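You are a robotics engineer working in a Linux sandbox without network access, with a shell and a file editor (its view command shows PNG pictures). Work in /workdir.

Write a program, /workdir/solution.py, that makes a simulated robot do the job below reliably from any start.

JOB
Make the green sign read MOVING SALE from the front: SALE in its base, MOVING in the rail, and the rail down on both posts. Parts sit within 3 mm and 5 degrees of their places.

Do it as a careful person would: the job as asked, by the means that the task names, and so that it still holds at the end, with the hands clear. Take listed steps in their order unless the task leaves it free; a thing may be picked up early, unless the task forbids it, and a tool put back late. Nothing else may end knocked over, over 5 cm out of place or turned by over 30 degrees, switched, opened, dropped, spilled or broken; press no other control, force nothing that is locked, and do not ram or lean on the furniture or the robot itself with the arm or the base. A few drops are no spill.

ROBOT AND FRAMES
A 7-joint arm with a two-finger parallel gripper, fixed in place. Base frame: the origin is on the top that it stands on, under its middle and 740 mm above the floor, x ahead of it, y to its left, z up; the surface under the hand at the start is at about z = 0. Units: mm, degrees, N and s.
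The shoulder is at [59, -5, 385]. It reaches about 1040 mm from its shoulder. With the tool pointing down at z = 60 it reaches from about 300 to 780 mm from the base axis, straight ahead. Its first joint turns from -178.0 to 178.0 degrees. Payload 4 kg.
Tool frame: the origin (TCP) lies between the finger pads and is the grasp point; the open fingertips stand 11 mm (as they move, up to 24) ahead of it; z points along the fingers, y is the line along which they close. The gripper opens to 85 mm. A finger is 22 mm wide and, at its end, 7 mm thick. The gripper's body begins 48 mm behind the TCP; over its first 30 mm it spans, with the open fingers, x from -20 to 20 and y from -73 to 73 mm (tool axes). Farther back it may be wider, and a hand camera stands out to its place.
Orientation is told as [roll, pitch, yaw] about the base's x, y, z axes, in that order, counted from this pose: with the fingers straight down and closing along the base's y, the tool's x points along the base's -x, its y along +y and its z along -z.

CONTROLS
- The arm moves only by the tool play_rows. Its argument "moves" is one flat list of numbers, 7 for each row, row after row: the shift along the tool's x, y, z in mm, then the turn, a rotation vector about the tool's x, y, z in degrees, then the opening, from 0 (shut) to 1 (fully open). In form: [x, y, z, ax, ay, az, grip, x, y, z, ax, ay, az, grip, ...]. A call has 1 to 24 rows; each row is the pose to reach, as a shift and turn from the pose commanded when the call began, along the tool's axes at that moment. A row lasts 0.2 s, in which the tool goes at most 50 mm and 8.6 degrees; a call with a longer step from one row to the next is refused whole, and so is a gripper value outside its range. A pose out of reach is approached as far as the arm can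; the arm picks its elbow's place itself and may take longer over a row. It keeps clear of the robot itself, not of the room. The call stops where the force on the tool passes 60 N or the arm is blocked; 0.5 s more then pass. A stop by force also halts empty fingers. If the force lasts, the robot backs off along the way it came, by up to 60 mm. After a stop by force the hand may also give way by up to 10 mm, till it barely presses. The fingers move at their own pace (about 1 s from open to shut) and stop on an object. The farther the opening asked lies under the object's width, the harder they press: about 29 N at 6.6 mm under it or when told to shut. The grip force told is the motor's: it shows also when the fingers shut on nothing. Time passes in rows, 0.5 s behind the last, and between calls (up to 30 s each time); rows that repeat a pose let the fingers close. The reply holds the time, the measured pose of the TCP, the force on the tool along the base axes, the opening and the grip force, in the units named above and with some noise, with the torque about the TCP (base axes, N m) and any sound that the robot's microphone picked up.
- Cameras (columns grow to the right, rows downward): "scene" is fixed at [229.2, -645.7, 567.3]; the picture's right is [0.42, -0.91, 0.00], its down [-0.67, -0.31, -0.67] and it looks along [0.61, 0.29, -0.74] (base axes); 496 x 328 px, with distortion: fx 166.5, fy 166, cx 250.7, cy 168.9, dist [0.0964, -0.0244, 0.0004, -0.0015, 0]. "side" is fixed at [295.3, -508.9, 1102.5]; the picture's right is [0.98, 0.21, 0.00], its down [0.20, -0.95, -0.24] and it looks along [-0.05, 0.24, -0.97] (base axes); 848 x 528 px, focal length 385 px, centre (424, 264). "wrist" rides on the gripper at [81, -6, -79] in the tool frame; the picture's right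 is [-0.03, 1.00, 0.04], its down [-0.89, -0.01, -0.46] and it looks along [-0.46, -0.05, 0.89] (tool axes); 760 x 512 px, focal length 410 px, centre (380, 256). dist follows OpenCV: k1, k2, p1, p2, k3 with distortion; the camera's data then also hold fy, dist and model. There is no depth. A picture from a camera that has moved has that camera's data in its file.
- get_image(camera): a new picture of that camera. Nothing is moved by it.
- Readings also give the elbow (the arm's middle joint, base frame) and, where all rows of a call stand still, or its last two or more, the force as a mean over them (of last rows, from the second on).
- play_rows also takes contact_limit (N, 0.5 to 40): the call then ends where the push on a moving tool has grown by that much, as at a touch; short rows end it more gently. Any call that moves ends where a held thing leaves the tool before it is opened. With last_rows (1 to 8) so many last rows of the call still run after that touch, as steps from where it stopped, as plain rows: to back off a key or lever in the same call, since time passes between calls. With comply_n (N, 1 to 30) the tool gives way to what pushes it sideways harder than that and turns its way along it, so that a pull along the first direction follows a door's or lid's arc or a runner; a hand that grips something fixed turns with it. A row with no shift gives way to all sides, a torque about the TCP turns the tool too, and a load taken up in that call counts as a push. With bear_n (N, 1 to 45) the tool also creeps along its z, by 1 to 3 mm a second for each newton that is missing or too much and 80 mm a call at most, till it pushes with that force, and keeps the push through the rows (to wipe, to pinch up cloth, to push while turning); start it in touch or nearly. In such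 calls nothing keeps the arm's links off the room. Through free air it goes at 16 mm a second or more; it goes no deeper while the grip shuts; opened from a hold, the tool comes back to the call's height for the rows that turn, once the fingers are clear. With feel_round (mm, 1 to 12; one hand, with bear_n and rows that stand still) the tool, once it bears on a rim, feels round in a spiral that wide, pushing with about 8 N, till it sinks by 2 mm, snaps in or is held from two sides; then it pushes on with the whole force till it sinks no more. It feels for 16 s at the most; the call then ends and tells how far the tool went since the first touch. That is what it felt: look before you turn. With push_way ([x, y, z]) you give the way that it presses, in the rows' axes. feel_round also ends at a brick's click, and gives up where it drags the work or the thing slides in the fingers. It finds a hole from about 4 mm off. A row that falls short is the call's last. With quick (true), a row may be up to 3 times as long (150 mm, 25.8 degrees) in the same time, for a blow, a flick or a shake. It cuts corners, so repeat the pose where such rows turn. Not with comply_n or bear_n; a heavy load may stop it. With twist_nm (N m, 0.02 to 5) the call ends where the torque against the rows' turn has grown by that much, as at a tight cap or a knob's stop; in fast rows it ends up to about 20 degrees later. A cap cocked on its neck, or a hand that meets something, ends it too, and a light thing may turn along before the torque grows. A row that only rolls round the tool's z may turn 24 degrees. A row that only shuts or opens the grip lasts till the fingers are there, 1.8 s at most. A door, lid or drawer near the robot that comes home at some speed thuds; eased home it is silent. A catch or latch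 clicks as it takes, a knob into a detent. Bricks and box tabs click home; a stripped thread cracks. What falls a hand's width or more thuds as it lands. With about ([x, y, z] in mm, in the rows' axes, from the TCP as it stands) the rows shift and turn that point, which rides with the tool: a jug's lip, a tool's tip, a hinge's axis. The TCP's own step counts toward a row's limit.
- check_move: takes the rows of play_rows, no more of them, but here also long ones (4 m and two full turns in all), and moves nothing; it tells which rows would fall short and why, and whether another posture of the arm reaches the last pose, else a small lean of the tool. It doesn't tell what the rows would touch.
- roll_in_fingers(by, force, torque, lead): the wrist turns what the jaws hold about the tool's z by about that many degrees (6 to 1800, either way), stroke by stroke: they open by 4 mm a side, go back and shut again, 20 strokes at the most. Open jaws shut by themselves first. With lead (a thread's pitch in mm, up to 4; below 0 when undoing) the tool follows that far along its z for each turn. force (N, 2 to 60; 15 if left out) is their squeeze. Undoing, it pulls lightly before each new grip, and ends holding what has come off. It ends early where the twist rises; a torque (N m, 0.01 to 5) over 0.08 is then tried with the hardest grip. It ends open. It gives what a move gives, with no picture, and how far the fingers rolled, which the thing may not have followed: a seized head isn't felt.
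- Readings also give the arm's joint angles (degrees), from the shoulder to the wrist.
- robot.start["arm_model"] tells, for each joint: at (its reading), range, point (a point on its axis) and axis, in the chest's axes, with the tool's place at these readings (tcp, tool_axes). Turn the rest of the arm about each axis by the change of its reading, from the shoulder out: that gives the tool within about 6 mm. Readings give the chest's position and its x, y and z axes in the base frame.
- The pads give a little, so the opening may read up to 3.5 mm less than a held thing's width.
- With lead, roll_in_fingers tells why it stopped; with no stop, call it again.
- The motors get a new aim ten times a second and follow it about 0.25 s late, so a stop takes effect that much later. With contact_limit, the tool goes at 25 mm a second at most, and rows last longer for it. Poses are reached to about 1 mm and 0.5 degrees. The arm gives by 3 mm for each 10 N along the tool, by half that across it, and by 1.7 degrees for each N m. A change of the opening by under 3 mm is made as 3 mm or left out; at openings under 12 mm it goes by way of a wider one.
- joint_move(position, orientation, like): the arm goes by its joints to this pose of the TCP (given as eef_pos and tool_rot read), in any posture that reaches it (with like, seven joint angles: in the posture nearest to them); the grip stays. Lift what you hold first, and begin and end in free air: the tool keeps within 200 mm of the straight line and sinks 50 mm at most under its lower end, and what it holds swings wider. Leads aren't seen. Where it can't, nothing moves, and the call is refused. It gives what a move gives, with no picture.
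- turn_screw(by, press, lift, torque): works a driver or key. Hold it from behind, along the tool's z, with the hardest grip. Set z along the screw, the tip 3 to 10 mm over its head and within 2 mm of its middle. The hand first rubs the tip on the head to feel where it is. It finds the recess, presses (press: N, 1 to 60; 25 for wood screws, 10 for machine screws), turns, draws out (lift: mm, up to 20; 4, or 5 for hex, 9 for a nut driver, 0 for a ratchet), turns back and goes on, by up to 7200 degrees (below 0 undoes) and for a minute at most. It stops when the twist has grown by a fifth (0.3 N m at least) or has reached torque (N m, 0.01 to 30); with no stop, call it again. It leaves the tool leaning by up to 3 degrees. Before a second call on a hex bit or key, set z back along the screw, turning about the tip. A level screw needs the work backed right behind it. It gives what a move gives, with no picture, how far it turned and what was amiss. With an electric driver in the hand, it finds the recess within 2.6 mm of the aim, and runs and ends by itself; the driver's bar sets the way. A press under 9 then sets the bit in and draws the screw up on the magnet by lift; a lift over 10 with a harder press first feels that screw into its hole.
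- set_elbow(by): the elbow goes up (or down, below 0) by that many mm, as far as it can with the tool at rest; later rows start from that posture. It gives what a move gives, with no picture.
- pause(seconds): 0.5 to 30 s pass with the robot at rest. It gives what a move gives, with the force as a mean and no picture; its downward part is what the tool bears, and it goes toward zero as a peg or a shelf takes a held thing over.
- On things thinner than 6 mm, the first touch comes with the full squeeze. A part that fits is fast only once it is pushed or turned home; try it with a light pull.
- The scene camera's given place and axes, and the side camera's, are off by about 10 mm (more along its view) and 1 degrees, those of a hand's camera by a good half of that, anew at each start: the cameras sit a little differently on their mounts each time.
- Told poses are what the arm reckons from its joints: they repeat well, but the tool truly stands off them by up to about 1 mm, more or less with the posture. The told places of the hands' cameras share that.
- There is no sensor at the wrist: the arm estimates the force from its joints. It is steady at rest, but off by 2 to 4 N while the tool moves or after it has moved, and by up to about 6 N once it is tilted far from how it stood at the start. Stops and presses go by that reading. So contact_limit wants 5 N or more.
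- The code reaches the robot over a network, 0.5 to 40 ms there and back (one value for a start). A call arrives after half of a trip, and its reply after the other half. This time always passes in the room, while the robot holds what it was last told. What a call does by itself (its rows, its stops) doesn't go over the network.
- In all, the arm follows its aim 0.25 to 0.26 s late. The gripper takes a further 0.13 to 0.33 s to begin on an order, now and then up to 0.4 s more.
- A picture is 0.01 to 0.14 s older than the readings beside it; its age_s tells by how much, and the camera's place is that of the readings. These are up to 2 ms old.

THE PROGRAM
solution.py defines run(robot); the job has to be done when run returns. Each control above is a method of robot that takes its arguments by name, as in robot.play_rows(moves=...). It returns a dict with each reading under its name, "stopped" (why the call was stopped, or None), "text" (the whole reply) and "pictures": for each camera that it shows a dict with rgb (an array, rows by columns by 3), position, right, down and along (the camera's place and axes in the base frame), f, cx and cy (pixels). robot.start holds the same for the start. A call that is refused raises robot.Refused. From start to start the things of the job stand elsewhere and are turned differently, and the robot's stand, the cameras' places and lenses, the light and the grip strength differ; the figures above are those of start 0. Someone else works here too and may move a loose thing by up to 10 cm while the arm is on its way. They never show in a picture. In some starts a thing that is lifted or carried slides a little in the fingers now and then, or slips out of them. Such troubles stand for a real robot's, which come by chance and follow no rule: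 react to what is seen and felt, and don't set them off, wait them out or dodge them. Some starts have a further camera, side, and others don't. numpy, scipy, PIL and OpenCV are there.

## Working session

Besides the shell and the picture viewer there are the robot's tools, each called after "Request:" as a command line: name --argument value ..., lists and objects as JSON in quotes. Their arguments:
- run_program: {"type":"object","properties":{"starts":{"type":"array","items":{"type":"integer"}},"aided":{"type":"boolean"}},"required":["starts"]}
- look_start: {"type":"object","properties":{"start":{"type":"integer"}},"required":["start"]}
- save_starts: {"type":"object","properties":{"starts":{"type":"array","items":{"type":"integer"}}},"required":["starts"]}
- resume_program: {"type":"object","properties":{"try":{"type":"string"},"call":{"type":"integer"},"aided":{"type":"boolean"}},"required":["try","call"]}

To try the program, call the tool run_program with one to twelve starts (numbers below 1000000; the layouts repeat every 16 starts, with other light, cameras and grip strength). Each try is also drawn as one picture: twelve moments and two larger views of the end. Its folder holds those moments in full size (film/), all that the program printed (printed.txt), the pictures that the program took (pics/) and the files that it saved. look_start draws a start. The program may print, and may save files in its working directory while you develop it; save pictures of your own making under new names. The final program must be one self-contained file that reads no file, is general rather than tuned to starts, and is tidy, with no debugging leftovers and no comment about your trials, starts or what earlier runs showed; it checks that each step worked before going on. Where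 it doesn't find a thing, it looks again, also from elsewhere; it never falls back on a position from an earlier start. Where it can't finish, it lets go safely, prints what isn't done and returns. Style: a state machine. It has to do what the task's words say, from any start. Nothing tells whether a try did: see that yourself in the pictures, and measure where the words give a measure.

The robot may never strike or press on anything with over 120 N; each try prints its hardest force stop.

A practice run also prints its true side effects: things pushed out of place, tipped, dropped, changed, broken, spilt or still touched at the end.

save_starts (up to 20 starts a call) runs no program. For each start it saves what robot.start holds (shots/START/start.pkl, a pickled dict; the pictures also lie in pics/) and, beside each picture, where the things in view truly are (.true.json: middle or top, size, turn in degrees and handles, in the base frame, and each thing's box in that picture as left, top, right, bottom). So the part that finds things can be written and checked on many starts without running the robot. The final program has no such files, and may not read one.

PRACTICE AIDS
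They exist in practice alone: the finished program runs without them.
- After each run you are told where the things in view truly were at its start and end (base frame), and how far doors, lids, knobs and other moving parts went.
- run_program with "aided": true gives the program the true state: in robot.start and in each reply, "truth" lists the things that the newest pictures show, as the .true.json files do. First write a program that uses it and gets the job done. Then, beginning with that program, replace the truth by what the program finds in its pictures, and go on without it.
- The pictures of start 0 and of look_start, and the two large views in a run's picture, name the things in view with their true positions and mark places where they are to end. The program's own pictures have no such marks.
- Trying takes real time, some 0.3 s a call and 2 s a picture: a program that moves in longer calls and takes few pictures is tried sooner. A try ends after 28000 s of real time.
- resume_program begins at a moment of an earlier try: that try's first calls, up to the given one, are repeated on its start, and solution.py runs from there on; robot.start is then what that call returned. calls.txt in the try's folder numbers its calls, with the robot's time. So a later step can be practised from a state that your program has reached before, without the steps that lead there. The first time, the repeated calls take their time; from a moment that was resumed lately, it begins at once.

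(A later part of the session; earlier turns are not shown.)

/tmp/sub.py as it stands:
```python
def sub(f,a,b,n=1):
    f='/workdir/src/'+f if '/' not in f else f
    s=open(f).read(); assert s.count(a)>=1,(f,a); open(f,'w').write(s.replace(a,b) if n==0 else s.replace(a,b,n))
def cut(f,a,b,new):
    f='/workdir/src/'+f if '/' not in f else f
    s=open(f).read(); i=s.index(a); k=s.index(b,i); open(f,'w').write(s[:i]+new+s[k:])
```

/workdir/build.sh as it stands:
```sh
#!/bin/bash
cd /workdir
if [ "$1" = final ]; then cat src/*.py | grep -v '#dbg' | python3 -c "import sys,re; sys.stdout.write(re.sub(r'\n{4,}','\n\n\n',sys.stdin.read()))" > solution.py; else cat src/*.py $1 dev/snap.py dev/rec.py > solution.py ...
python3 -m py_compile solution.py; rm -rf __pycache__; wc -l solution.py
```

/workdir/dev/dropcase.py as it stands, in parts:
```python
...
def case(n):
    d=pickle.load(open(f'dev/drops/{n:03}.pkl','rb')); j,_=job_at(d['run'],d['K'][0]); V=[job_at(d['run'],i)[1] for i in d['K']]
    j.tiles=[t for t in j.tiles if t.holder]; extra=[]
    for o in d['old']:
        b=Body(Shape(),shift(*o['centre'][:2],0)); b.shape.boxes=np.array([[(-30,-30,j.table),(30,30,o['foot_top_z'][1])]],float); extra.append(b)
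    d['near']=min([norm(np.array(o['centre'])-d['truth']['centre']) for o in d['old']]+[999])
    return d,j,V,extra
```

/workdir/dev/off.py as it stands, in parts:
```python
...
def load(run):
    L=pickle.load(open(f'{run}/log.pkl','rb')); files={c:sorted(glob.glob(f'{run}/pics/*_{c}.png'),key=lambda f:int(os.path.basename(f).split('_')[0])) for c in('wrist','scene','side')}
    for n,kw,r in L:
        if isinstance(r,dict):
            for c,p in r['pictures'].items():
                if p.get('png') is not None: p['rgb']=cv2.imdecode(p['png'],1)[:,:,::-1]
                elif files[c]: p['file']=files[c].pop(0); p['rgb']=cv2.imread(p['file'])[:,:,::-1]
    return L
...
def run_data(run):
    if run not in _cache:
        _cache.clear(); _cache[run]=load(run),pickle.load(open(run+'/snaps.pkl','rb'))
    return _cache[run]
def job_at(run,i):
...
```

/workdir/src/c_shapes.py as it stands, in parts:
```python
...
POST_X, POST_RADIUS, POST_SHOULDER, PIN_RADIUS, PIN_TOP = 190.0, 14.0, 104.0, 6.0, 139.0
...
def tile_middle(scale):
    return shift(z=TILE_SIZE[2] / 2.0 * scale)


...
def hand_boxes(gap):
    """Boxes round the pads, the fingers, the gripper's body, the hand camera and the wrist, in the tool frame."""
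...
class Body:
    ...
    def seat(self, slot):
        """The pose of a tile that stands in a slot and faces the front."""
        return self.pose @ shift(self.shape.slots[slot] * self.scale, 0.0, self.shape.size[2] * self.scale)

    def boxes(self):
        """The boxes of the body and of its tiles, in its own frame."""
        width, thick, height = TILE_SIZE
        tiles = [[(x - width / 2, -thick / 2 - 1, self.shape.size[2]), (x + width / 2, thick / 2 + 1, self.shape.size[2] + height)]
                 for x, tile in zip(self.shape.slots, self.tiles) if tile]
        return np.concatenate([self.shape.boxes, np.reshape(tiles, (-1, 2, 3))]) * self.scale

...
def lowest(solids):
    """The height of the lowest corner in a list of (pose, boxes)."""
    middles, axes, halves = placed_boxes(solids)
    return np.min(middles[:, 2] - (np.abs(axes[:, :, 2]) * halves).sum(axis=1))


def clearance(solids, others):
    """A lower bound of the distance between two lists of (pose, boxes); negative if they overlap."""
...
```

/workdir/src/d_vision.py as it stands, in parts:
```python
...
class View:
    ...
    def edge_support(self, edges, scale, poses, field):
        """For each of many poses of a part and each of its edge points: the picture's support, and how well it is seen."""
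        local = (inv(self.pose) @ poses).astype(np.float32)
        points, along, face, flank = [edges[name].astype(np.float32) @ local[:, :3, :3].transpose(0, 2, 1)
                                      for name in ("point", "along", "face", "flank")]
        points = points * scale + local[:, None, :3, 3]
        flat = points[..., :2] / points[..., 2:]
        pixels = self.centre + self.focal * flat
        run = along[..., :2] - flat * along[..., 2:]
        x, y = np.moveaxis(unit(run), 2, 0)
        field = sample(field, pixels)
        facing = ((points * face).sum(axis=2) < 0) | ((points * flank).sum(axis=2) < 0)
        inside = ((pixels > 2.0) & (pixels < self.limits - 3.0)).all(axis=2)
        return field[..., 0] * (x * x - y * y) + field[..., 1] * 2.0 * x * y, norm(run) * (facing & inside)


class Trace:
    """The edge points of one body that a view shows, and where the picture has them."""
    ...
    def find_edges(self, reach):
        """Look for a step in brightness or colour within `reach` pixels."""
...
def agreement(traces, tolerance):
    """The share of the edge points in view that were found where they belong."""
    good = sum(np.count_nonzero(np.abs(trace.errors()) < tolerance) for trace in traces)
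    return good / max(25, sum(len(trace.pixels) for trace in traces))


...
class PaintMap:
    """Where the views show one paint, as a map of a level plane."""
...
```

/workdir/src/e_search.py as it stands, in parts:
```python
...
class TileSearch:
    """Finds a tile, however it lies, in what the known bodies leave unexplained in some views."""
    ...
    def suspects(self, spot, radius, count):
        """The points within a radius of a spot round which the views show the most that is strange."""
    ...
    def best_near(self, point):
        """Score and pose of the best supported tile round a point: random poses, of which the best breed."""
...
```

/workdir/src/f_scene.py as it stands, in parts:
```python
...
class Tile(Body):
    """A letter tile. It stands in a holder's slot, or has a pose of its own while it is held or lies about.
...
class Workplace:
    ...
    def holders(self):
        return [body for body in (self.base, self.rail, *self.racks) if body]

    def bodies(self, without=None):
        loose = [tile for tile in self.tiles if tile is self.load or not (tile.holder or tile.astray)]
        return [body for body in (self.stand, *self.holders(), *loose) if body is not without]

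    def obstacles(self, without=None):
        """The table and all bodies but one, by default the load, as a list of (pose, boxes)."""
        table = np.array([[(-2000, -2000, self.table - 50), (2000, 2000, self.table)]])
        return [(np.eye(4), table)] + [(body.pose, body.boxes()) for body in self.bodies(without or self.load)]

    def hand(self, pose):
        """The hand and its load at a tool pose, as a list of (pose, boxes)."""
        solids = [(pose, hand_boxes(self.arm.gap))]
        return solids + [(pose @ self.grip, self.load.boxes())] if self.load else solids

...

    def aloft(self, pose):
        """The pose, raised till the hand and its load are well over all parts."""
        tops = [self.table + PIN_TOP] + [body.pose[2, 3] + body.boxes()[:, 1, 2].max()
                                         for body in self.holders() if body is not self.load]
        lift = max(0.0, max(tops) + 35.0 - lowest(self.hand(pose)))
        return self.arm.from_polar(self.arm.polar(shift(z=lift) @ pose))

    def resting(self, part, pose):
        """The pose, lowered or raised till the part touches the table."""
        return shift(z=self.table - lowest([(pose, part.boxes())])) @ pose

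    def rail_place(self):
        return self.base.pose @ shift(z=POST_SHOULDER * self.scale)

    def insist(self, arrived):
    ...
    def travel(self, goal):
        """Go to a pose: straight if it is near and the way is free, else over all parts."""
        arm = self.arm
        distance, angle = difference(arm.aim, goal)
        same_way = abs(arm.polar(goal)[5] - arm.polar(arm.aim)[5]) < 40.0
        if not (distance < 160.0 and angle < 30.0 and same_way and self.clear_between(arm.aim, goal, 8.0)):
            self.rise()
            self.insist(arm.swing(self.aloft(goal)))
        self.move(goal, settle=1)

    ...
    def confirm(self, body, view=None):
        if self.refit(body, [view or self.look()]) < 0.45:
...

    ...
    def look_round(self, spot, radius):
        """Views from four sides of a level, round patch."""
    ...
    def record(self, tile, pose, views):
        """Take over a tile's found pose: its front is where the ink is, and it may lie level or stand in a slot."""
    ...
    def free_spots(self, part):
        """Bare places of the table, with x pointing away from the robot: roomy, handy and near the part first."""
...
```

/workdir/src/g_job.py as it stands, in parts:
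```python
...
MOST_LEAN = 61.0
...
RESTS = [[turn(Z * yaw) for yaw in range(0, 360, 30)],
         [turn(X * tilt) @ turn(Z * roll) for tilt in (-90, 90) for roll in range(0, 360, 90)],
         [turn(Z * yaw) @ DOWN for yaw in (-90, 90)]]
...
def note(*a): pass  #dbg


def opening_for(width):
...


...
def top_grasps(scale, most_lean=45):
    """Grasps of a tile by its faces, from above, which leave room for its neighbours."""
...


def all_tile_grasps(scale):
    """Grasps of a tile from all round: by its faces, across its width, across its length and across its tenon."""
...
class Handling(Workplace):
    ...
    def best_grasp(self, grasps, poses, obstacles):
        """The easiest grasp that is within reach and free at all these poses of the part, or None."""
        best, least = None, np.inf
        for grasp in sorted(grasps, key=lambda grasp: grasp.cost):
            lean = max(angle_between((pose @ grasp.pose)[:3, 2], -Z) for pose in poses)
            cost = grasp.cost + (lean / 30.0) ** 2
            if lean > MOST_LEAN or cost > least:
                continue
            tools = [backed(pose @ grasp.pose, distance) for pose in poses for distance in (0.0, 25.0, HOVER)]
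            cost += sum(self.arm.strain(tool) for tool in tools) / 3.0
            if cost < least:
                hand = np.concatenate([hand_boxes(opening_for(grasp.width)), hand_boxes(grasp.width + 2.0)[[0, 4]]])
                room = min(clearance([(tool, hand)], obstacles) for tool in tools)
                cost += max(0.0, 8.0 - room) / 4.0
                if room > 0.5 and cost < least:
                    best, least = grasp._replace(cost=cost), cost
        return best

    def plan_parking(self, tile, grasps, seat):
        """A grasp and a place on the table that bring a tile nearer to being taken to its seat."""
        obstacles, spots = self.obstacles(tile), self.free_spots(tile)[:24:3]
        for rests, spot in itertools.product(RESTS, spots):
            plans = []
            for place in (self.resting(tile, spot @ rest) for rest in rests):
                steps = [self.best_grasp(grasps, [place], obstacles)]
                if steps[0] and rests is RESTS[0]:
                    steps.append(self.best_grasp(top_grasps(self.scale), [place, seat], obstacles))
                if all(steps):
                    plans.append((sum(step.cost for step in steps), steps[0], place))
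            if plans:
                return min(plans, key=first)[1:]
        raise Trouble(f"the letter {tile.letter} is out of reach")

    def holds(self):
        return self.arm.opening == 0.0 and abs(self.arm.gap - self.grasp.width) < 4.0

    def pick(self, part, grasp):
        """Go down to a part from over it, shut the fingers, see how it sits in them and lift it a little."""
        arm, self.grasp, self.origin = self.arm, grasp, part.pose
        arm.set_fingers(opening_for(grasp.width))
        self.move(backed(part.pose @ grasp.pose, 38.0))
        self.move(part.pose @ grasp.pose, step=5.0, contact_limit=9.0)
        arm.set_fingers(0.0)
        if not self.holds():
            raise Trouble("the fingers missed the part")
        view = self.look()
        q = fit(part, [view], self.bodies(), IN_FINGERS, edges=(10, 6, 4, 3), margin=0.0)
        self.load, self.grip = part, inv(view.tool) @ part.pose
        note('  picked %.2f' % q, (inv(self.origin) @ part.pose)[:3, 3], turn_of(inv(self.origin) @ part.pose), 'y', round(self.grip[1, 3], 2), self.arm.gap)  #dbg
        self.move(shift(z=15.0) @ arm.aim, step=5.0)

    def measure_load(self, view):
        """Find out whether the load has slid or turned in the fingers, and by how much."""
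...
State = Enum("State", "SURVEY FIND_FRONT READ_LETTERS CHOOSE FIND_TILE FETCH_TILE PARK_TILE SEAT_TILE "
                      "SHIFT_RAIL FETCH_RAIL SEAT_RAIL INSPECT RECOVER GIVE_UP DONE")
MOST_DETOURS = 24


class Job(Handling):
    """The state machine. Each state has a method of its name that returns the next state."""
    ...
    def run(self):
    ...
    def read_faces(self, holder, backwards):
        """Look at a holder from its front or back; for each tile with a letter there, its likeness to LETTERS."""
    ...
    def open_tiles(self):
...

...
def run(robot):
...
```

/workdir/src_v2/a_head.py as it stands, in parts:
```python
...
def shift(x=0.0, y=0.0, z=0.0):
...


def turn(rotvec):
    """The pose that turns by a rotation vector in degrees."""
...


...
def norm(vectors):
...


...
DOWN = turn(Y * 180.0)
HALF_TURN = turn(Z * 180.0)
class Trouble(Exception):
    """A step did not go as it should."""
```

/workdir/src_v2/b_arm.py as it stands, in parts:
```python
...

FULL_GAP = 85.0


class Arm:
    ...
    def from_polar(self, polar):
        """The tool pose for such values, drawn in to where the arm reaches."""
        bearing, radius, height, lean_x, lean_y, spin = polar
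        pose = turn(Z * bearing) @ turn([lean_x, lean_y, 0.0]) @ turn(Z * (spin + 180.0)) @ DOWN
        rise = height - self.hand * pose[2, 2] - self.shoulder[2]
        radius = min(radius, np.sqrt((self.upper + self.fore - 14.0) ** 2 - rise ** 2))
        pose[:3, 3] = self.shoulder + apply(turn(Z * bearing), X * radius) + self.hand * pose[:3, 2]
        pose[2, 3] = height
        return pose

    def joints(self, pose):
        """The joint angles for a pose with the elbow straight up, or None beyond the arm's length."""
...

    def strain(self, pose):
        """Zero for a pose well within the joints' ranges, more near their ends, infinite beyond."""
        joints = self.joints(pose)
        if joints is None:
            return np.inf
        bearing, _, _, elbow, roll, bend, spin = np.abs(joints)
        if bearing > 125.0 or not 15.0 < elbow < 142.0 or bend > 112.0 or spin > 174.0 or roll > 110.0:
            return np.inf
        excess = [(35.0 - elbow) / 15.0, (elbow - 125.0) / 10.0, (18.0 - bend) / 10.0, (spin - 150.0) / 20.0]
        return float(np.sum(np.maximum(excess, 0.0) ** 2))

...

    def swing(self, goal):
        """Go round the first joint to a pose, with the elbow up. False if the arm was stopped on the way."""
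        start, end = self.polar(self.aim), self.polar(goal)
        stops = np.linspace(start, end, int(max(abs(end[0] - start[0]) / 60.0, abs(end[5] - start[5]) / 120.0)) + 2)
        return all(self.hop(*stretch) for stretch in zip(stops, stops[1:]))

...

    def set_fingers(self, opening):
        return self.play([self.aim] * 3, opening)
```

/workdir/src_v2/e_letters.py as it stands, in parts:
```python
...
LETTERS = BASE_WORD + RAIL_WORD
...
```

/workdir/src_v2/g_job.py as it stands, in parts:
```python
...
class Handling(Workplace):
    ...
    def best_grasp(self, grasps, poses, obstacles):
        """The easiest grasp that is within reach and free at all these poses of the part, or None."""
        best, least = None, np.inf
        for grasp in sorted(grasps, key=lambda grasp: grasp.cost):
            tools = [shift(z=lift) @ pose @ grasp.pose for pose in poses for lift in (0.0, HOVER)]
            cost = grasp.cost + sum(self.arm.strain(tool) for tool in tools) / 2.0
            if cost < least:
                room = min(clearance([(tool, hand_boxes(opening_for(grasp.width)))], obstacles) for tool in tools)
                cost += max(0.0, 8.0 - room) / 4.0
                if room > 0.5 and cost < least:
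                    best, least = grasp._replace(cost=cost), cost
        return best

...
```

```bash
cd /workdir && python3 - <<'E'
exec(open('/tmp/sub.py').read())
sub('g_job.py','''                hand = np.concatenate([hand_boxes(opening_for(grasp.width)), hand_boxes(grasp.width + 2.0)[[0, 4]]])
                room = min(clearance([(tool, hand)], obstacles) for tool in tools)
                cost += max(0.0, 8.0 - room) / 4.0
                if room > 0.5 and cost < least:
''','''                room = min(clearance([(tool, hand_boxes(opening_for(grasp.width)))], obstacles) for tool in tools)
                cost += max(0.0, 8.0 - room) / 4.0
                shut = [(pose @ grasp.pose, hand_boxes(grasp.width + 4.0)) for pose in poses]
                if cost < least and room > 0.5 and clearance(shut, obstacles) > 0.5:
''')
sub('b_arm.py','''        """The tool pose for such values, drawn in to where the arm reaches."""''','''        """The tool pose for such values, drawn in or out to where the arm reaches."""''')
sub('b_arm.py','''        radius = min(radius, np.sqrt((self.upper + self.fore - 14.0) ** 2 - rise ** 2))
''','''        spans = np.array([LEAST_SPAN, self.upper + self.fore - 14.0])
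        radius = np.clip(radius, *np.sqrt(np.maximum(spans ** 2 - rise ** 2, 1.0)))
''')
sub('b_arm.py','FULL_GAP = 85.0\n','FULL_GAP = 85.0\nLEAST_SPAN = 275.0\n')
cut('b_arm.py','    def swing(self','    def set_fingers','''    def arc(self, start, goal, count):
        """So many poses on the way round the first joint, the goal included; the last joint turns evenly."""
        ends, poses = np.array([self.polar(start), self.polar(goal)]), []
        spins = np.linspace(self.last_joint(start), self.last_joint(goal), count + 1)
        for polar, spin in zip(np.linspace(*ends, count + 1), spins):
            pose = self.from_polar(polar)
            poses.append(pose @ turn(Z * (spin - self.last_joint(pose))))
        return poses[1:]

    def swing(self, goal):
        """Go round the first joint to a pose, with the elbow up. False if the arm was stopped on the way."""
        bearing, spin = self.polar(goal)[0] - self.polar(self.aim)[0], self.last_joint(goal) - self.last_joint(self.aim)
        return all(map(self.hop, self.arc(self.aim, goal, int(max(abs(bearing) / 60.0, abs(spin) / 120.0)) + 1)))

    def hop(self, goal):
        """One stretch of a swing: by the joints, or by rows where that is refused."""
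        angles = Rotation.from_matrix((goal @ DOWN)[:3, :3]).as_euler("xyz", degrees=True)
        try:
            self.reading = self.robot.joint_move(position=goal[:3, 3].tolist(), orientation=angles.tolist(),
                                                 like=self.joints(goal).tolist())
        except self.robot.Refused:
            return all(map(self.line, self.arc(self.aim, goal, 6)))
        self.aim = self.pose if self.reading["stopped"] else goal
        return not self.reading["stopped"]

''')
sub('b_arm.py','''    def strain(self, pose):''','''    def last_joint(self, pose):
        return self.joints(self.from_polar(self.polar(pose)))[6]

    def strain(self, pose):''')
sub('f_scene.py','same_way = abs(arm.polar(goal)[5] - arm.polar(arm.aim)[5]) < 40.0','same_way = abs(arm.last_joint(goal) - arm.last_joint(arm.aim)) < 60.0')
cut('f_scene.py','    def aloft(self','    def resting','''    def aloft(self, pose):
        """The pose, raised till the hand and its load are well over all parts, and leaning less if the arm needs that."""
        tops = [self.table + PIN_TOP] + [body.pose[2, 3] + body.boxes()[:, 1, 2].max()
                                         for body in self.holders() if body is not self.load]
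        for share in (1.0, 0.8, 0.6, 0.3, 0.0):
            polar = self.arm.polar(pose) * [1.0, 1.0, 1.0, share, share, 1.0]
            polar[2] += max(0.0, max(tops) + 35.0 - lowest(self.hand(self.arm.from_polar(polar))))
            raised = self.arm.from_polar(polar)
            raised = raised @ turn(Z * (self.arm.last_joint(pose) - self.arm.last_joint(raised)))
            if self.arm.strain(raised) < np.inf:
                break
        return raised

''')
# memory
sub('d_vision.py','''        """For each of many poses of a part and each of its edge points: the picture's support, and how well it is seen."""
        local''','''        """For each of many poses of a part and each of its edge points: the picture's support, and how well it is seen."""
        if len(poses) > 1000:
            halves = [self.edge_support(edges, scale, half, field) for half in np.array_split(poses, 2)]
            return np.concatenate(halves, axis=1)
        local''')
E
cat > /tmp/t19.py <<'E'
exec(open('dev/dropcase.py').read())
import tracemalloc
cv2.setNumThreads(1)
d,j,V,extra=case(3)
a=j.arm; print(a.upper,a.fore,a.hand,[np.sqrt(a.upper**2+a.fore**2+2*a.upper*a.fore*np.cos(np.radians(e))) for e in (142,140,138)],a.robot.start['arm_model']['range'])
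p=a.from_polar([0,400,200,20,10,30]); print(a.last_joint(p),a.last_joint(p@turn(Z*10)))
tracemalloc.start()
def pk(n):
    print(n,'%.0f MB'%(tracemalloc.get_traced_memory()[1]/1e6),'%.1f'%time.process_time()); tracemalloc.reset_peak()
pk('0')
s=TileSearch(V,j.bodies(),j.table,j.scale); pk('explain')
P=list(s.suspects(d['spot'],280,6)); pk('susp')
s.best_near(P[0]); pk('near')
PaintMap(V,'green',0); pk('paint')
j,v=job_at('runs/014_start15',300); pk('load'); j.measure_load(v); pk('rail')
j,v=job_at('runs/014_start15',57); j.measure_load(v); pk('tile')
E
python3 /tmp/t19.py; cat /tmp/t9.py
```

```text
420.88317856621455 314.44611621071107 309.5002584813137 [np.float64(259.6927341330103), np.float64(270.6558376198206), np.float64(281.6307616994528)] [[-175.0, 175.0], [-126.0, 126.0], [-175.0, 175.0], [2.0, 145.0], [-175.0, 175.0], [-117.0, 117.0], [-175.0, 175.0]]
50.38004988819292 40.38004988819291
0 0 MB 1.4
explain 118 MB 7.6
susp 83 MB 8.1
near 194 MB 10.4
paint 88 MB 11.0
load 165 MB 12.0
rail 234 MB 12.4
tile 277 MB 13.2
exec(open('dev/off.py').read())
def note(*a): print('   ',*a)
ims=[]
for run in sys.argv[1:]:
    L,S=run_data(run)
    K=[i for i,s in S.items() if s['tiles'] and s['tiles'][0][0]]
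    j,v=job_at(run,K[0])
    if j.rail.pose[:3, 0] @ j.base.pose[:3, 0] < 0: j.rail.pose = j.rail.pose @ HALF_TURN
    out=[]
    for k,l in enumerate(BASE_WORD):
        t=j.tile_of(l); g=j.best_grasp(face_grasps(j.scale),[t.pose,j.base.seat(k)],j.obstacles()); out.append(g and round(g.cost,1)); t.pose=t.pose; t.put(j.base,k)
    ok=bool(j.suits_filling(j.rail.pose)); print(run,ok); t0=time.time(); old=j.rail.pose
    if not ok:
        try: j.rail.pose=j.plan_rail_shift()[0]
        except Trouble as e: print(e)
    for k,l in enumerate(RAIL_WORD):
        t=j.tile_of(l); g=j.best_grasp(face_grasps(j.scale),[t.pose,j.rail.seat(k)],j.obstacles()); out.append(g and round(g.cost,1)); t.pose=t.pose; t.put(j.rail,k)
    print('   ',*out,'%.1fs'%(time.time()-t0)); ims.append(plan_map(j,[(old,j.rail.boxes()[:1])],0.3))
mont(ims,6,sc=.75)
```

```bash
cd /workdir && python3 - <<'E'
exec(open('/tmp/sub.py').read())
sub('b_arm.py','LEAST_SPAN = 275.0','LEAST_SPAN = 265.0')
sub('b_arm.py','''    def strain(self, pose):''','''    def spun(self, pose, angle):
        """The pose, turned about the tool's z till the last joint stands at an angle."""
        return pose @ turn(Z * (self.last_joint(pose) - angle))

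    def strain(self, pose):''')
cut('b_arm.py','        ends, poses = np.array([self.polar(start)','    def swing','''        polars = np.linspace(self.polar(start), self.polar(goal), count + 1)
        spins = np.linspace(self.last_joint(start), self.last_joint(goal), count + 1)
        return [self.spun(self.from_polar(polar), spin) for polar, spin in zip(polars[1:], spins[1:])]

''')
sub('f_scene.py','''            raised = self.arm.from_polar(polar)
            raised = raised @ turn(Z * (self.arm.last_joint(pose) - self.arm.last_joint(raised)))
''','''            raised = self.arm.spun(self.arm.from_polar(polar), self.arm.last_joint(pose))
''')
E
cat > dev/mock.py <<'E'
"""kinematic dry run of the state machine from a logged scene"""
exec(open('dev/dropcase.py').read())
cv2.setNumThreads(1)
class Mock:
    class Refused(Exception): pass
    def __init__(s,j): s.j=j; s.start=j.arm.robot.start; s.pose=j.arm.pose; s.gap=85; s.issues=[]; s.state=''
    def reply(s):
        return dict(eef_pos=s.pose[:3,3],tool_rot=Rotation.from_matrix((s.pose@DOWN)[:3,:3]).as_euler('xyz',degrees=True),finger_gap=s.gap,force=[0,0,0],stopped=None,time_s=0)
    def fk(s,q):
        a=s.j.arm; p=shift(*a.shoulder)@turn(Z*q[0])@turn(Y*q[1])@shift(z=a.upper)@turn(Y*q[3])@shift(z=a.fore)
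        return p@turn(-Z*q[4])@turn(Y*q[5])@turn(-Z*q[6])@shift(z=a.hand)@HALF_TURN
    def go(s,p,how):
        j=s.j; q=j.arm.joints(p); q0=j.arm.joints(s.pose)
        if q is None or q[3]>144.5 or q[5]>116.5 or abs(q[6])>175 or (q0 is not None and np.abs(q-q0).max()>60): s.issues.append((s.state,how,'joint',None if q is None else q.round().tolist()))
        c=clearance([(p,hand_boxes(s.gap+3))],j.obstacles(j.load or (j.rail if 'RAIL' in s.state else None)))
        if c<0.3: s.issues.append((s.state,how,'hand',round(c)))
        if j.load and how=='jm':
            c=clearance(j.hand(p),j.obstacles())
            if c<10: s.issues.append((s.state,how,'load',round(c)))
        s.pose=p
    def play_rows(s,moves,**o):
        p0=s.pose
        for r in np.reshape(moves,(-1,7)):
            s.gap=r[6]*85 or s.j.grasp.width; s.go(p0@shift(*r[:3])@turn(r[3:6]),'rows')
        return s.reply()
    def joint_move(s,position,orientation,like):
        for q in np.linspace(s.j.arm.joints(s.pose),like,12): s.go(s.fk(q),'jm')
        assert norm(s.pose[:3,3]-position)<1
        return s.reply()
def fit(*a,**k): return 1
class V_: pass
def dry(j,only=None):
    m=j.arm.robot=Mock(j); log=[]
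    def look():
        v=V_(); v.tool=m.pose
        if j.load: j.load.pose=m.pose@j.grip
        return v
    def locate(t): log.append('v%d'%len(j.look_round((t.pose@tile_middle(j.scale))[:3,3],50))); t.astray=False
    def read(h,b):
        try: Job.read_faces(j,h,b); log.append('NOVIEW')
        except AttributeError: pass
        return {t:np.array([l==t.letter for l in LETTERS]) for t in h.tiles}
    j.look=look; j.confirm=j.measure_load=j.relocate=j.check_seated=lambda *a:None; j.locate=locate; j.read_faces=read
    def nt(*a):
        if a[0] in State.__members__:
            m.state=a[0]
            if only and only not in j.open_tiles(): raise StopIteration
        elif a[0]=='TILE': log.append('%s%.0f'%(a[1],a[3]))
        elif a[0] in('PARK','SHIFT'): log.append(a[0])
        elif a[0]=='TROUBLE': log.append(str(a[1])); raise StopIteration
    globals()['note']=nt
    try: j.run()
    except StopIteration: pass
    I={}
    for i in m.issues: I.setdefault(i[:3],i[3])
    return ' '.join(log),I
def layout(run):
    L,S=run_data(run); j,v=job_at(run,[i for i,s in S.items() if s['tiles'] and s['tiles'][0][0]][0]); j.tiles.sort(key=lambda t:LETTERS.index(t.letter))
    print(run[-11:],*dry(j),flush=True)
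def drop(a):
    n,pose,err=a; d,j,V,extra=case(n)
    t=Tile(j.scale); t.letter=next(l for l in LETTERS if l not in [x.letter for x in j.tiles]); t.astray=True; j.tiles.insert(0,t); j.record(t,pose,V)
    print(n,*dry(j,t),flush=True)
if __name__=='__main__':
    from multiprocessing import Pool
    with Pool(2) as p:
        if sys.argv[1]=='drops': p.map(drop,[a for a in pickle.load(open('dev/dropposes.pkl','rb')) if len(sys.argv)==2 or str(a[0]) in sys.argv],chunksize=4)
        else: p.map(layout,sys.argv[1:])
E
python3 - <<'E'
exec(open('/tmp/sub.py').read())
sub('g_job.py','''        view = self.look()
        self.confirm(holder, view)
        note('  seated', agreement([Trace(view, self.tile, (), False).find_edges(4)], 3.0))  #dbg
        return State.CHOOSE
''','''        self.check_seated(self.tile, self.look())
        return State.CHOOSE

    def check_seated(self, tile, view):
        self.confirm(tile.holder, view)
        note('  seated', agreement([Trace(view, tile, (), False).find_edges(4)], 3.0))  #dbg
''')
E
ls -d runs/01[3-6]* | tr '\n' ' '; timeout 550 python3 dev/mock.py runs/016_start{32,1,34,35,4,37,10,13,30,15,31} runs/014_start{22,9,11,12,20} $(ls -d runs/015_start{23,24,25,26} 2>/dev/null) 2>&1 | grep -v 'The sign' | cut -c1-400
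```

```text
runs/013_start0 runs/013_start1 runs/013_start10 runs/013_start11 runs/013_start12 runs/013_start2 runs/013_start4 runs/013_start5 runs/013_start6 runs/013_start7 runs/013_start8 runs/013_start9 runs/014_start0 runs/014_start1 runs/014_start11 runs/014_start12 runs/014_start13 runs/014_start14 runs/014_start15 runs/014_start20 runs/014_start22 runs/014_start3 runs/014_start5 runs/014_start9 runs/015_start16 runs/015_start17 runs/015_start18 runs/015_start19 runs/015_start21 runs/015_start23 runs/015_start24 runs/015_start25 runs/015_start26 runs/015_start27 runs/015_start28 runs/015_start29 runs/016_start1 runs/016_start10 runs/016_start13 runs/016_start14 runs/016_start15 runs/016_start30 runs/016_start31 runs/016_start32 runs/016_start34 runs/016_start35 runs/016_start37 runs/016_start4 multiprocessing.pool.RemoteTraceback: 
"""
Traceback (most recent call last):
  File "/workdir/dev/mock.py", line 59, in layout
    print(run[-11:],*dry(j),flush=True)
                     ~~~^^^
  File "/workdir/dev/mock.py", line 52, in dry
    try: j.run()
         ~~~~~^^
  File "/workdir/src/g_job.py", line 219, in run
    state = getattr(self, state.name.lower())()
  File "/workdir/src/g_job.py", line 228, in survey
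    find_white(self.views)
    ~~~~~~~~~~^^^^^^^^^^^^
  File "/workdir/src/d_vision.py", line 224, in find_white
    colours = np.concatenate([view.image[::6, ::6].reshape(-1, 3) for view in views])
                              ^^^^^^^^^^
AttributeError: 'V_' object has no attribute 'image'
"""

The above exception was the direct cause of the following exception:

Traceback (most recent call last):
  File "/workdir/dev/mock.py", line 68, in <module>
    else: p.map(layout,sys.argv[1:])
          ~~~~~^^^^^^^^^^^^^^^^^^^^^
AttributeError: 'V_' object has no attribute 'image'
```

```bash
cd /workdir && timeout 570 python3 dev/mock.py drops 2>&1 | sort -n | cut -c1-330 | awk '/\{\}/{printf "%s; ", $0; next} {print "\n" $0}' | sed 's/ {}//g'
```

```text
                              ^^^^^^^^^^

                             ~~~~~^^^^^^^^^^^^^^^^^^^^^^^^^^^^^^^^^^^^^^^^^^^^^^^^^^^^^^^^^^^^^^^^^^^^^^^^^^^^^^^^^^^^^^^^^^^^^^^^^^^^^^^^^^^^^^^^^^^^^^^^

                    ~~~~^^^^^^^^^^^^^^^

             ~~~^^^^^

           ~~~~~~~~~~~~~~~~~~~~~~~~~~~~~~~~~~~~~~~~~~~~~~~~~~~~~~~^^

         ~~~~~^^

    colours = np.concatenate([view.image[::6, ::6].reshape(-1, 3) for view in views])

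    find_white(self.views)

    if sys.argv[1]=='drops': p.map(drop,[a for a in pickle.load(open('dev/dropposes.pkl','rb')) if len(sys.argv)==2 or str(a[0]) in sys.argv],chunksize=4)

    print(n,*dry(j,t),flush=True)

    raise self._value

    result = (True, func(*args, **kwds))

    return list(map(*args))

    return self._map_async(func, iterable, mapstar, chunksize).get()

    state = getattr(self, state.name.lower())()

    try: j.run()

    ~~~~~~~~~~^^^^^^^^^^^^





  File "/workdir/dev/mock.py", line 52, in dry

  File "/workdir/dev/mock.py", line 63, in drop

  File "/workdir/dev/mock.py", line 67, in <module>

  File "/workdir/src/d_vision.py", line 224, in find_white

  File "/workdir/src/g_job.py", line 219, in run

  File "/workdir/src/g_job.py", line 228, in survey

"""

"""

AttributeError: 'V_' object has no attribute 'image'

AttributeError: 'V_' object has no attribute 'image'

The above exception was the direct cause of the following exception:

Traceback (most recent call last):

Traceback (most recent call last):

multiprocessing.pool.RemoteTraceback: 
```

```bash
cd /workdir && sed -i 's/j.look=look; /j.look=look; j.survey=lambda:State.CHOOSE; /' dev/mock.py && echo "runs/016_start32 runs/016_start1 runs/016_start34 runs/016_start35 runs/016_start4 runs/016_start37 runs/014_start22 runs/015_start23 runs/015_start24 runs/014_start9 runs/016_start10 runs/014_start11 runs/014_start12 runs/016_start13 runs/016_start30 runs/016_start15 runs/015_start26 runs/015_start17" > dev/layouts.txt; timeout 280 python3 dev/mock.py $(cat dev/layouts.txt) 2>&1 | grep -v 'The sign' | cut -c1-400 | head -30;  timeout 280 python3 dev/mock.py drops > /tmp/o 2>/tmp/e; tail -3 /tmp/e; sort -n /tmp/o | cut -c1-330 | awk '/\{\}/{printf "%s; ", $0; next} {print "\n" $0}'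 | sed 's/ {}//g'
```

```text
016_start32 S1 A0 L3 E1 M1 O4 V0 I2 N0 G0 {}
016_start35 S0 A0 L1 E4 SHIFT M0 O0 V7 I1 N1 G2 {('FETCH_TILE', 'rows', 'joint'): [-111.0, 43.0, 0.0, 141.0, -74.0, 29.0, -173.0]}
/016_start1 S0 A0 L0 E2 SHIFT M0 O0 PARK V3 v4 V0 I1 N1 G2 {}
/016_start4 S1 A0 L4 E0 SHIFT M2 PARK O1 v4 O1 V1 I2 N0 G0 {}
016_start34 S0 A0 L0 E2 SHIFT M0 O1 V2 I1 N1 G2 {}
016_start37 S0 A1 L0 E3 M0 O0 V4 I0 N1 G2 {}
014_start22 S0 A0 L0 E1 SHIFT M1 O1 V3 I1 N1 G2 {}
/014_start9 S0 A1 L2 E2 SHIFT M0 O0 V2 I1 N1 G2 {}
015_start23 S0 A0 L0 E2 SHIFT M1 O0 V3 I1 N1 G3 {}
015_start24 S0 A0 L0 E3 M1 O1 V5 I0 N1 G2 {}
014_start12 S1 A0 L2 E0 M2 O2 V1 I3 N0 G0 {}
016_start10 S1 A0 PARK L6 v4 L0 E0 SHIFT M3 PARK O4 v4 O1 V1 PARK I2 v4 I0 N0 G0 {('FETCH_TILE', 'rows', 'joint'): [23.0, 39.0, 0.0, 140.0, -60.0, 20.0, 179.0], ('PARK_TILE', 'rows', 'joint'): [23.0, 35.0, 0.0, 140.0, -51.0, 23.0, -175.0]}
014_start11 S0 A1 L1 E3 SHIFT M0 O0 V4 I0 N0 G2 {}
016_start13 S1 A0 L0 E4 SHIFT M0 O1 V8 I1 N1 PARK G1 v4 G2 {('FETCH_TILE', 'rows', 'joint'): [-52.0, 43.0, 0.0, 141.0, -70.0, 28.0, -172.0]}
016_start15 S0 A0 L0 E2 SHIFT M1 O0 V3 I1 N1 G4 {('SEAT_TILE', 'rows', 'joint'): [57.0, 40.0, 0.0, 140.0, 33.0, 11.0, -178.0]}
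016_start30 S0 A1 L1 E5 SHIFT M0 O1 V3 I0 N1 G2 {}
015_start26 S1 A0 PARK L6 v4 L0 E0 SHIFT M3 PARK O4 v4 O1 V1 PARK I2 v4 I0 N0 G0 {('FETCH_TILE', 'rows', 'joint'): [23.0, 40.0, 0.0, 140.0, -60.0, 20.0, 180.0], ('PARK_TILE', 'rows', 'joint'): [23.0, 35.0, 0.0, 140.0, -51.0, 23.0, -175.0]}
015_start17 S0 A0 L0 E2 SHIFT M0 O0 PARK V3 v4 V0 I1 N1 G2 {}
0 PARK L3 v4 L0; 
FETCH_TILE: the letter M is out of reach

Not done: letter A, letter M, letter G, letter I, letter N, letter O, letter L, letter E, letter V, the rail on the posts

Not done: letter M, letter I, letter N, letter G, letter O, the rail on the posts

2 PARK L8 v4 PARK L13 v4 L0 {('PARK_TILE', 'rows', 'hand'): 0}
3 PARK L7 v4 L0; 4 PARK L9 v4 L0; 
5 PARK A7 v4 PARK A6 v4 PARK A6 v4 PARK A6 v4 PARK A6 v4 PARK A6 v4 PARK A6 v4 PARK A6 v4 PARK A6 v4 PARK A6 v4 PARK A6 v4 PARK A6 v4 PARK A6 v4 PARK A6 v4 PARK A6 v4 PARK A6 v4 PARK A6 v4 PARK A6 v4 PARK A6 v4 PARK A6 v4 PARK A6 v4 PARK A6 v4 PARK A6 v4 PARK A6 v4 PARK A6 {('GIVE_UP', 'rows', 'hand'): -1}
6 PARK A10 v4 A0; 7 PARK S5 v4 S0; 8 PARK S5 v4 S0; 
9 PARK S5 v4 PARK S11 v4 S0 {('PARK_TILE', 'rows', 'hand'): 0}

10 PARK S6 v4 PARK S11 v4 S0 {('PARK_TILE', 'rows', 'hand'): 0}
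13 PARK S12 v4 S0; 14 PARK M7 v4 M0; 15 PARK M7 v4 PARK M11 v4 M0; 16 PARK M10 v4 M0; 18 PARK M10 v4 M0; 
20 PARK M9 v4 PARK M6 v4 PARK M6 v4 PARK M6 v4 PARK M6 v4 PARK M6 v4 PARK M6 v4 PARK M6 v4 PARK M6 v4 PARK M6 v4 PARK M6 v4 PARK M6 v4 PARK M6 v4 PARK M6 v4 PARK M6 v4 PARK M6 v4 PARK M6 v4 PARK M6 v4 PARK M6 v4 PARK M6 v4 PARK M6 v4 PARK M6 v4 PARK M6 v4 PARK M6 v4 PARK M6 {('FETCH_TILE', 'rows', 'hand'): 0, ('PARK_TILE', 'rows
21 PARK M0 v4 PARK M5 v4 M0; 
22 PARK M5 v4 PARK M11 v4 M0 {('PARK_TILE', 'rows', 'hand'): 0}

23 PARK M6 v4 PARK M11 v4 M0 {('PARK_TILE', 'rows', 'hand'): 0}
24 M1; 25 PARK M6 v4 PARK M5 v4 M0; 27 PARK M9 v4 M0; 28 PARK M8 v4 M0; 29 PARK E8 v4 PARK E11 v4 E0; 30 PARK E10 v4 E0; 31 PARK E7 v4 PARK E11 v4 E0; 
32 PARK E16 v4 E0 {('FETCH_TILE', 'jm', 'hand'): -1, ('FETCH_TILE', 'rows', 'hand'): -10, ('PARK_TILE', 'jm', 'load'): 7}
33 PARK E4 v4 PARK E5 v4 PARK E5 v4 E0; 34 PARK E10 v4 E0; 35 M0; 
36 PARK M13 v4 PARK M11 v4 M0 {('PARK_TILE', 'rows', 'hand'): 0}

38 PARK M6 v4 PARK M11 v4 M0 {('PARK_TILE', 'rows', 'hand'): 0}
39 PARK S5 v4 S0; 
40 PARK S6 v4 PARK S11 v4 S0 {('PARK_TILE', 'rows', 'hand'): 0}

41 PARK S6 v4 PARK S11 v4 S0 {('PARK_TILE', 'rows', 'hand'): 0}
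42 PARK S10 v4 S0; 
43 PARK S6 v4 PARK S11 v4 S0 {('PARK_TILE', 'rows', 'hand'): 0}
44 S1; 46 PARK M7 v4 PARK M11 v4 M0; 47 M0; 48 PARK M1 v4 PARK M5 v4 M0; 49 PARK M9 v4 PARK M5 v4 M0; 
50 PARK M8 v4 PARK M11 v4 M0 {('FETCH_TILE', 'rows', 'joint'): [58.0, 48.0, 0.0, 132.0, -61.0, 5.0, 175.0], ('PARK_TILE', 'rows', 'joint'): [58.0, 46.0, 0.0, 132.0, -48.0, 6.0, 170.0], ('PARK_TILE', 'rows', 'hand'): 0}
52 PARK S10 v4 S0; 
53 PARK S8 v4 PARK S12 v4 S0 {('PARK_TILE', 'rows', 'hand'): 0}
55 PARK S6 v4 S0; 56 PARK S5 v4 PARK S5 v4 S0; 57 S0; 
59 PARK M5 v4 PARK M12 v4 M0 {('PARK_TILE', 'rows', 'hand'): 0}

60 PARK M10 v4 M0 {('PARK_TILE', 'jm', 'load'): 10}
61 the letter M is out of reach; 
62 PARK M11 v4 PARK M11 v4 M0 {('PARK_TILE', 'rows', 'hand'): 0}
63 PARK M11 v4 PARK M11 v4 M0; 
64 PARK M5 v4 PARK M12 v4 M0 {('PARK_TILE', 'rows', 'hand'): 0}
```

```bash
cd /workdir && python3 - <<'E'
exec(open('/tmp/sub.py').read())
cut('g_job.py','    def plan_parking','    def holds','''    def plan_parking(self, tile, grasps, seat):
        """One of the grasps, and a place on the table from which the tile can be taken on towards its seat."""
        obstacles, spots = self.obstacles(tile), self.free_spots(tile)[:36:3]
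        for rank, rests in enumerate(RESTS):
            next_grasps = all_tile_grasps(self.scale) if rank else top_grasps(self.scale)
            for spot in spots:
                goals = [self.resting(tile, spot @ rest) for rest in RESTS[rank - 1]] if rank else [seat]
                plans = []
                for place in (self.resting(tile, spot @ rest) for rest in rests):
                    grasp = self.best_grasp(grasps, [place], obstacles)
                    onward = [self.best_grasp(next_grasps, [place, goal], obstacles) for goal in goals if grasp]
                    plans += [(grasp.cost + step.cost, grasp, place) for step in onward if step]
                if plans:
                    return min(plans, key=first)[1:]
        raise Trouble(f"the letter {tile.letter} is out of reach")

''')
cut('g_job.py','        best, least = None, np.inf\n','            tools = [backed','''        best, least = None, np.inf
        fingers = np.reshape([grasp.pose[:3, 2] for grasp in grasps], (-1, 3))
        leans = np.degrees(np.arccos(np.clip(-fingers @ np.array(poses)[:, 2, :3].T, -1.0, 1.0))).max(axis=1)
        options = [(grasp.cost + (lean / 30.0) ** 2, grasp) for grasp, lean in zip(grasps, leans) if lean < MOST_LEAN]
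        for cost, grasp in sorted(options, key=first):
            if cost > least:
                break
''')
sub('g_job.py','MOST_DETOURS = 24','MOST_DETOURS = 24\nMOST_DETOURS = 12  #dbg')
E
time (timeout 500 python3 dev/mock.py drops > /tmp/o 2>/tmp/e); tail -3 /tmp/e; sort -n /tmp/o | sed "s/('PARK_TILE', 'rows', 'hand'): 0//" | cut -c1-330 | awk '/\{\}/{printf "%s; ", $0; next} {print "\n" $0}' | sed 's/ {}//g; s/ v4//g; s/PARK /p/g'; ./build.sh
```

```text
0 pL3 L0; 
FETCH_TILE: the letter M is out of reach
2 pL8 pL11 L0; 3 pL7 L0; 4 pL9 L0; 5 pA7 pA11 A0; 6 pA10 A0; 7 pS5 S0; 8 pS5 S0; 9 pS5 pS11 S0; 10 pS6 pS11 S0; 13 pS12 S0; 14 pM7 M0; 15 pM7 pM11 M0; 16 pM10 M0; 18 pM10 M0; 20 pM11 pM5 M0; 21 pM0 pM5 M0; 22 pM5 pM11 M0; 23 pM6 pM11 M0; 24 M1; 25 pM6 pM5 M0; 27 pM9 M0; 28 pM8 M0; 29 pE8 pE11 E0; 30 pE10 E0; 31 pE7 pE11 E0; 
32 pE16 E0 {('FETCH_TILE', 'jm', 'hand'): -1, ('FETCH_TILE', 'rows', 'hand'): -10, ('PARK_TILE', 'jm', 'load'): 7}
33 pE4 pE5 pE5 E0; 34 pE10 E0; 35 M0; 36 pM13 pM11 M0; 38 pM6 pM11 M0; 39 pS5 S0; 40 pS6 pS11 S0; 41 pS6 pS11 S0; 42 pS10 S0; 43 pS6 pS11 S0; 44 S1; 46 pM7 pM11 M0; 47 M0; 48 pM1 pM5 M0; 49 pM9 pM5 M0; 
50 pM8 pM11 M0 {('FETCH_TILE', 'rows', 'joint'): [58.0, 48.0, 0.0, 132.0, -61.0, 5.0, 175.0], ('PARK_TILE', 'rows', 'joint'): [58.0, 46.0, 0.0, 132.0, -48.0, 6.0, 170.0], }
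52 pS10 S0; 53 pS8 pS11 S0; 55 pS6 S0; 56 pS5 pS5 S0; 57 S0; 59 pM5 pM11 M0; 
60 pM10 M0 {('PARK_TILE', 'jm', 'load'): 10}
61 the letter M is out of reach; 62 pM11 pM11 M0; 63 pM11 pM11 M0; 64 pM5 pM11 M0; 1699 solution.py
real	2m1.874s
user	3m57.008s
sys	0m1.020s
```

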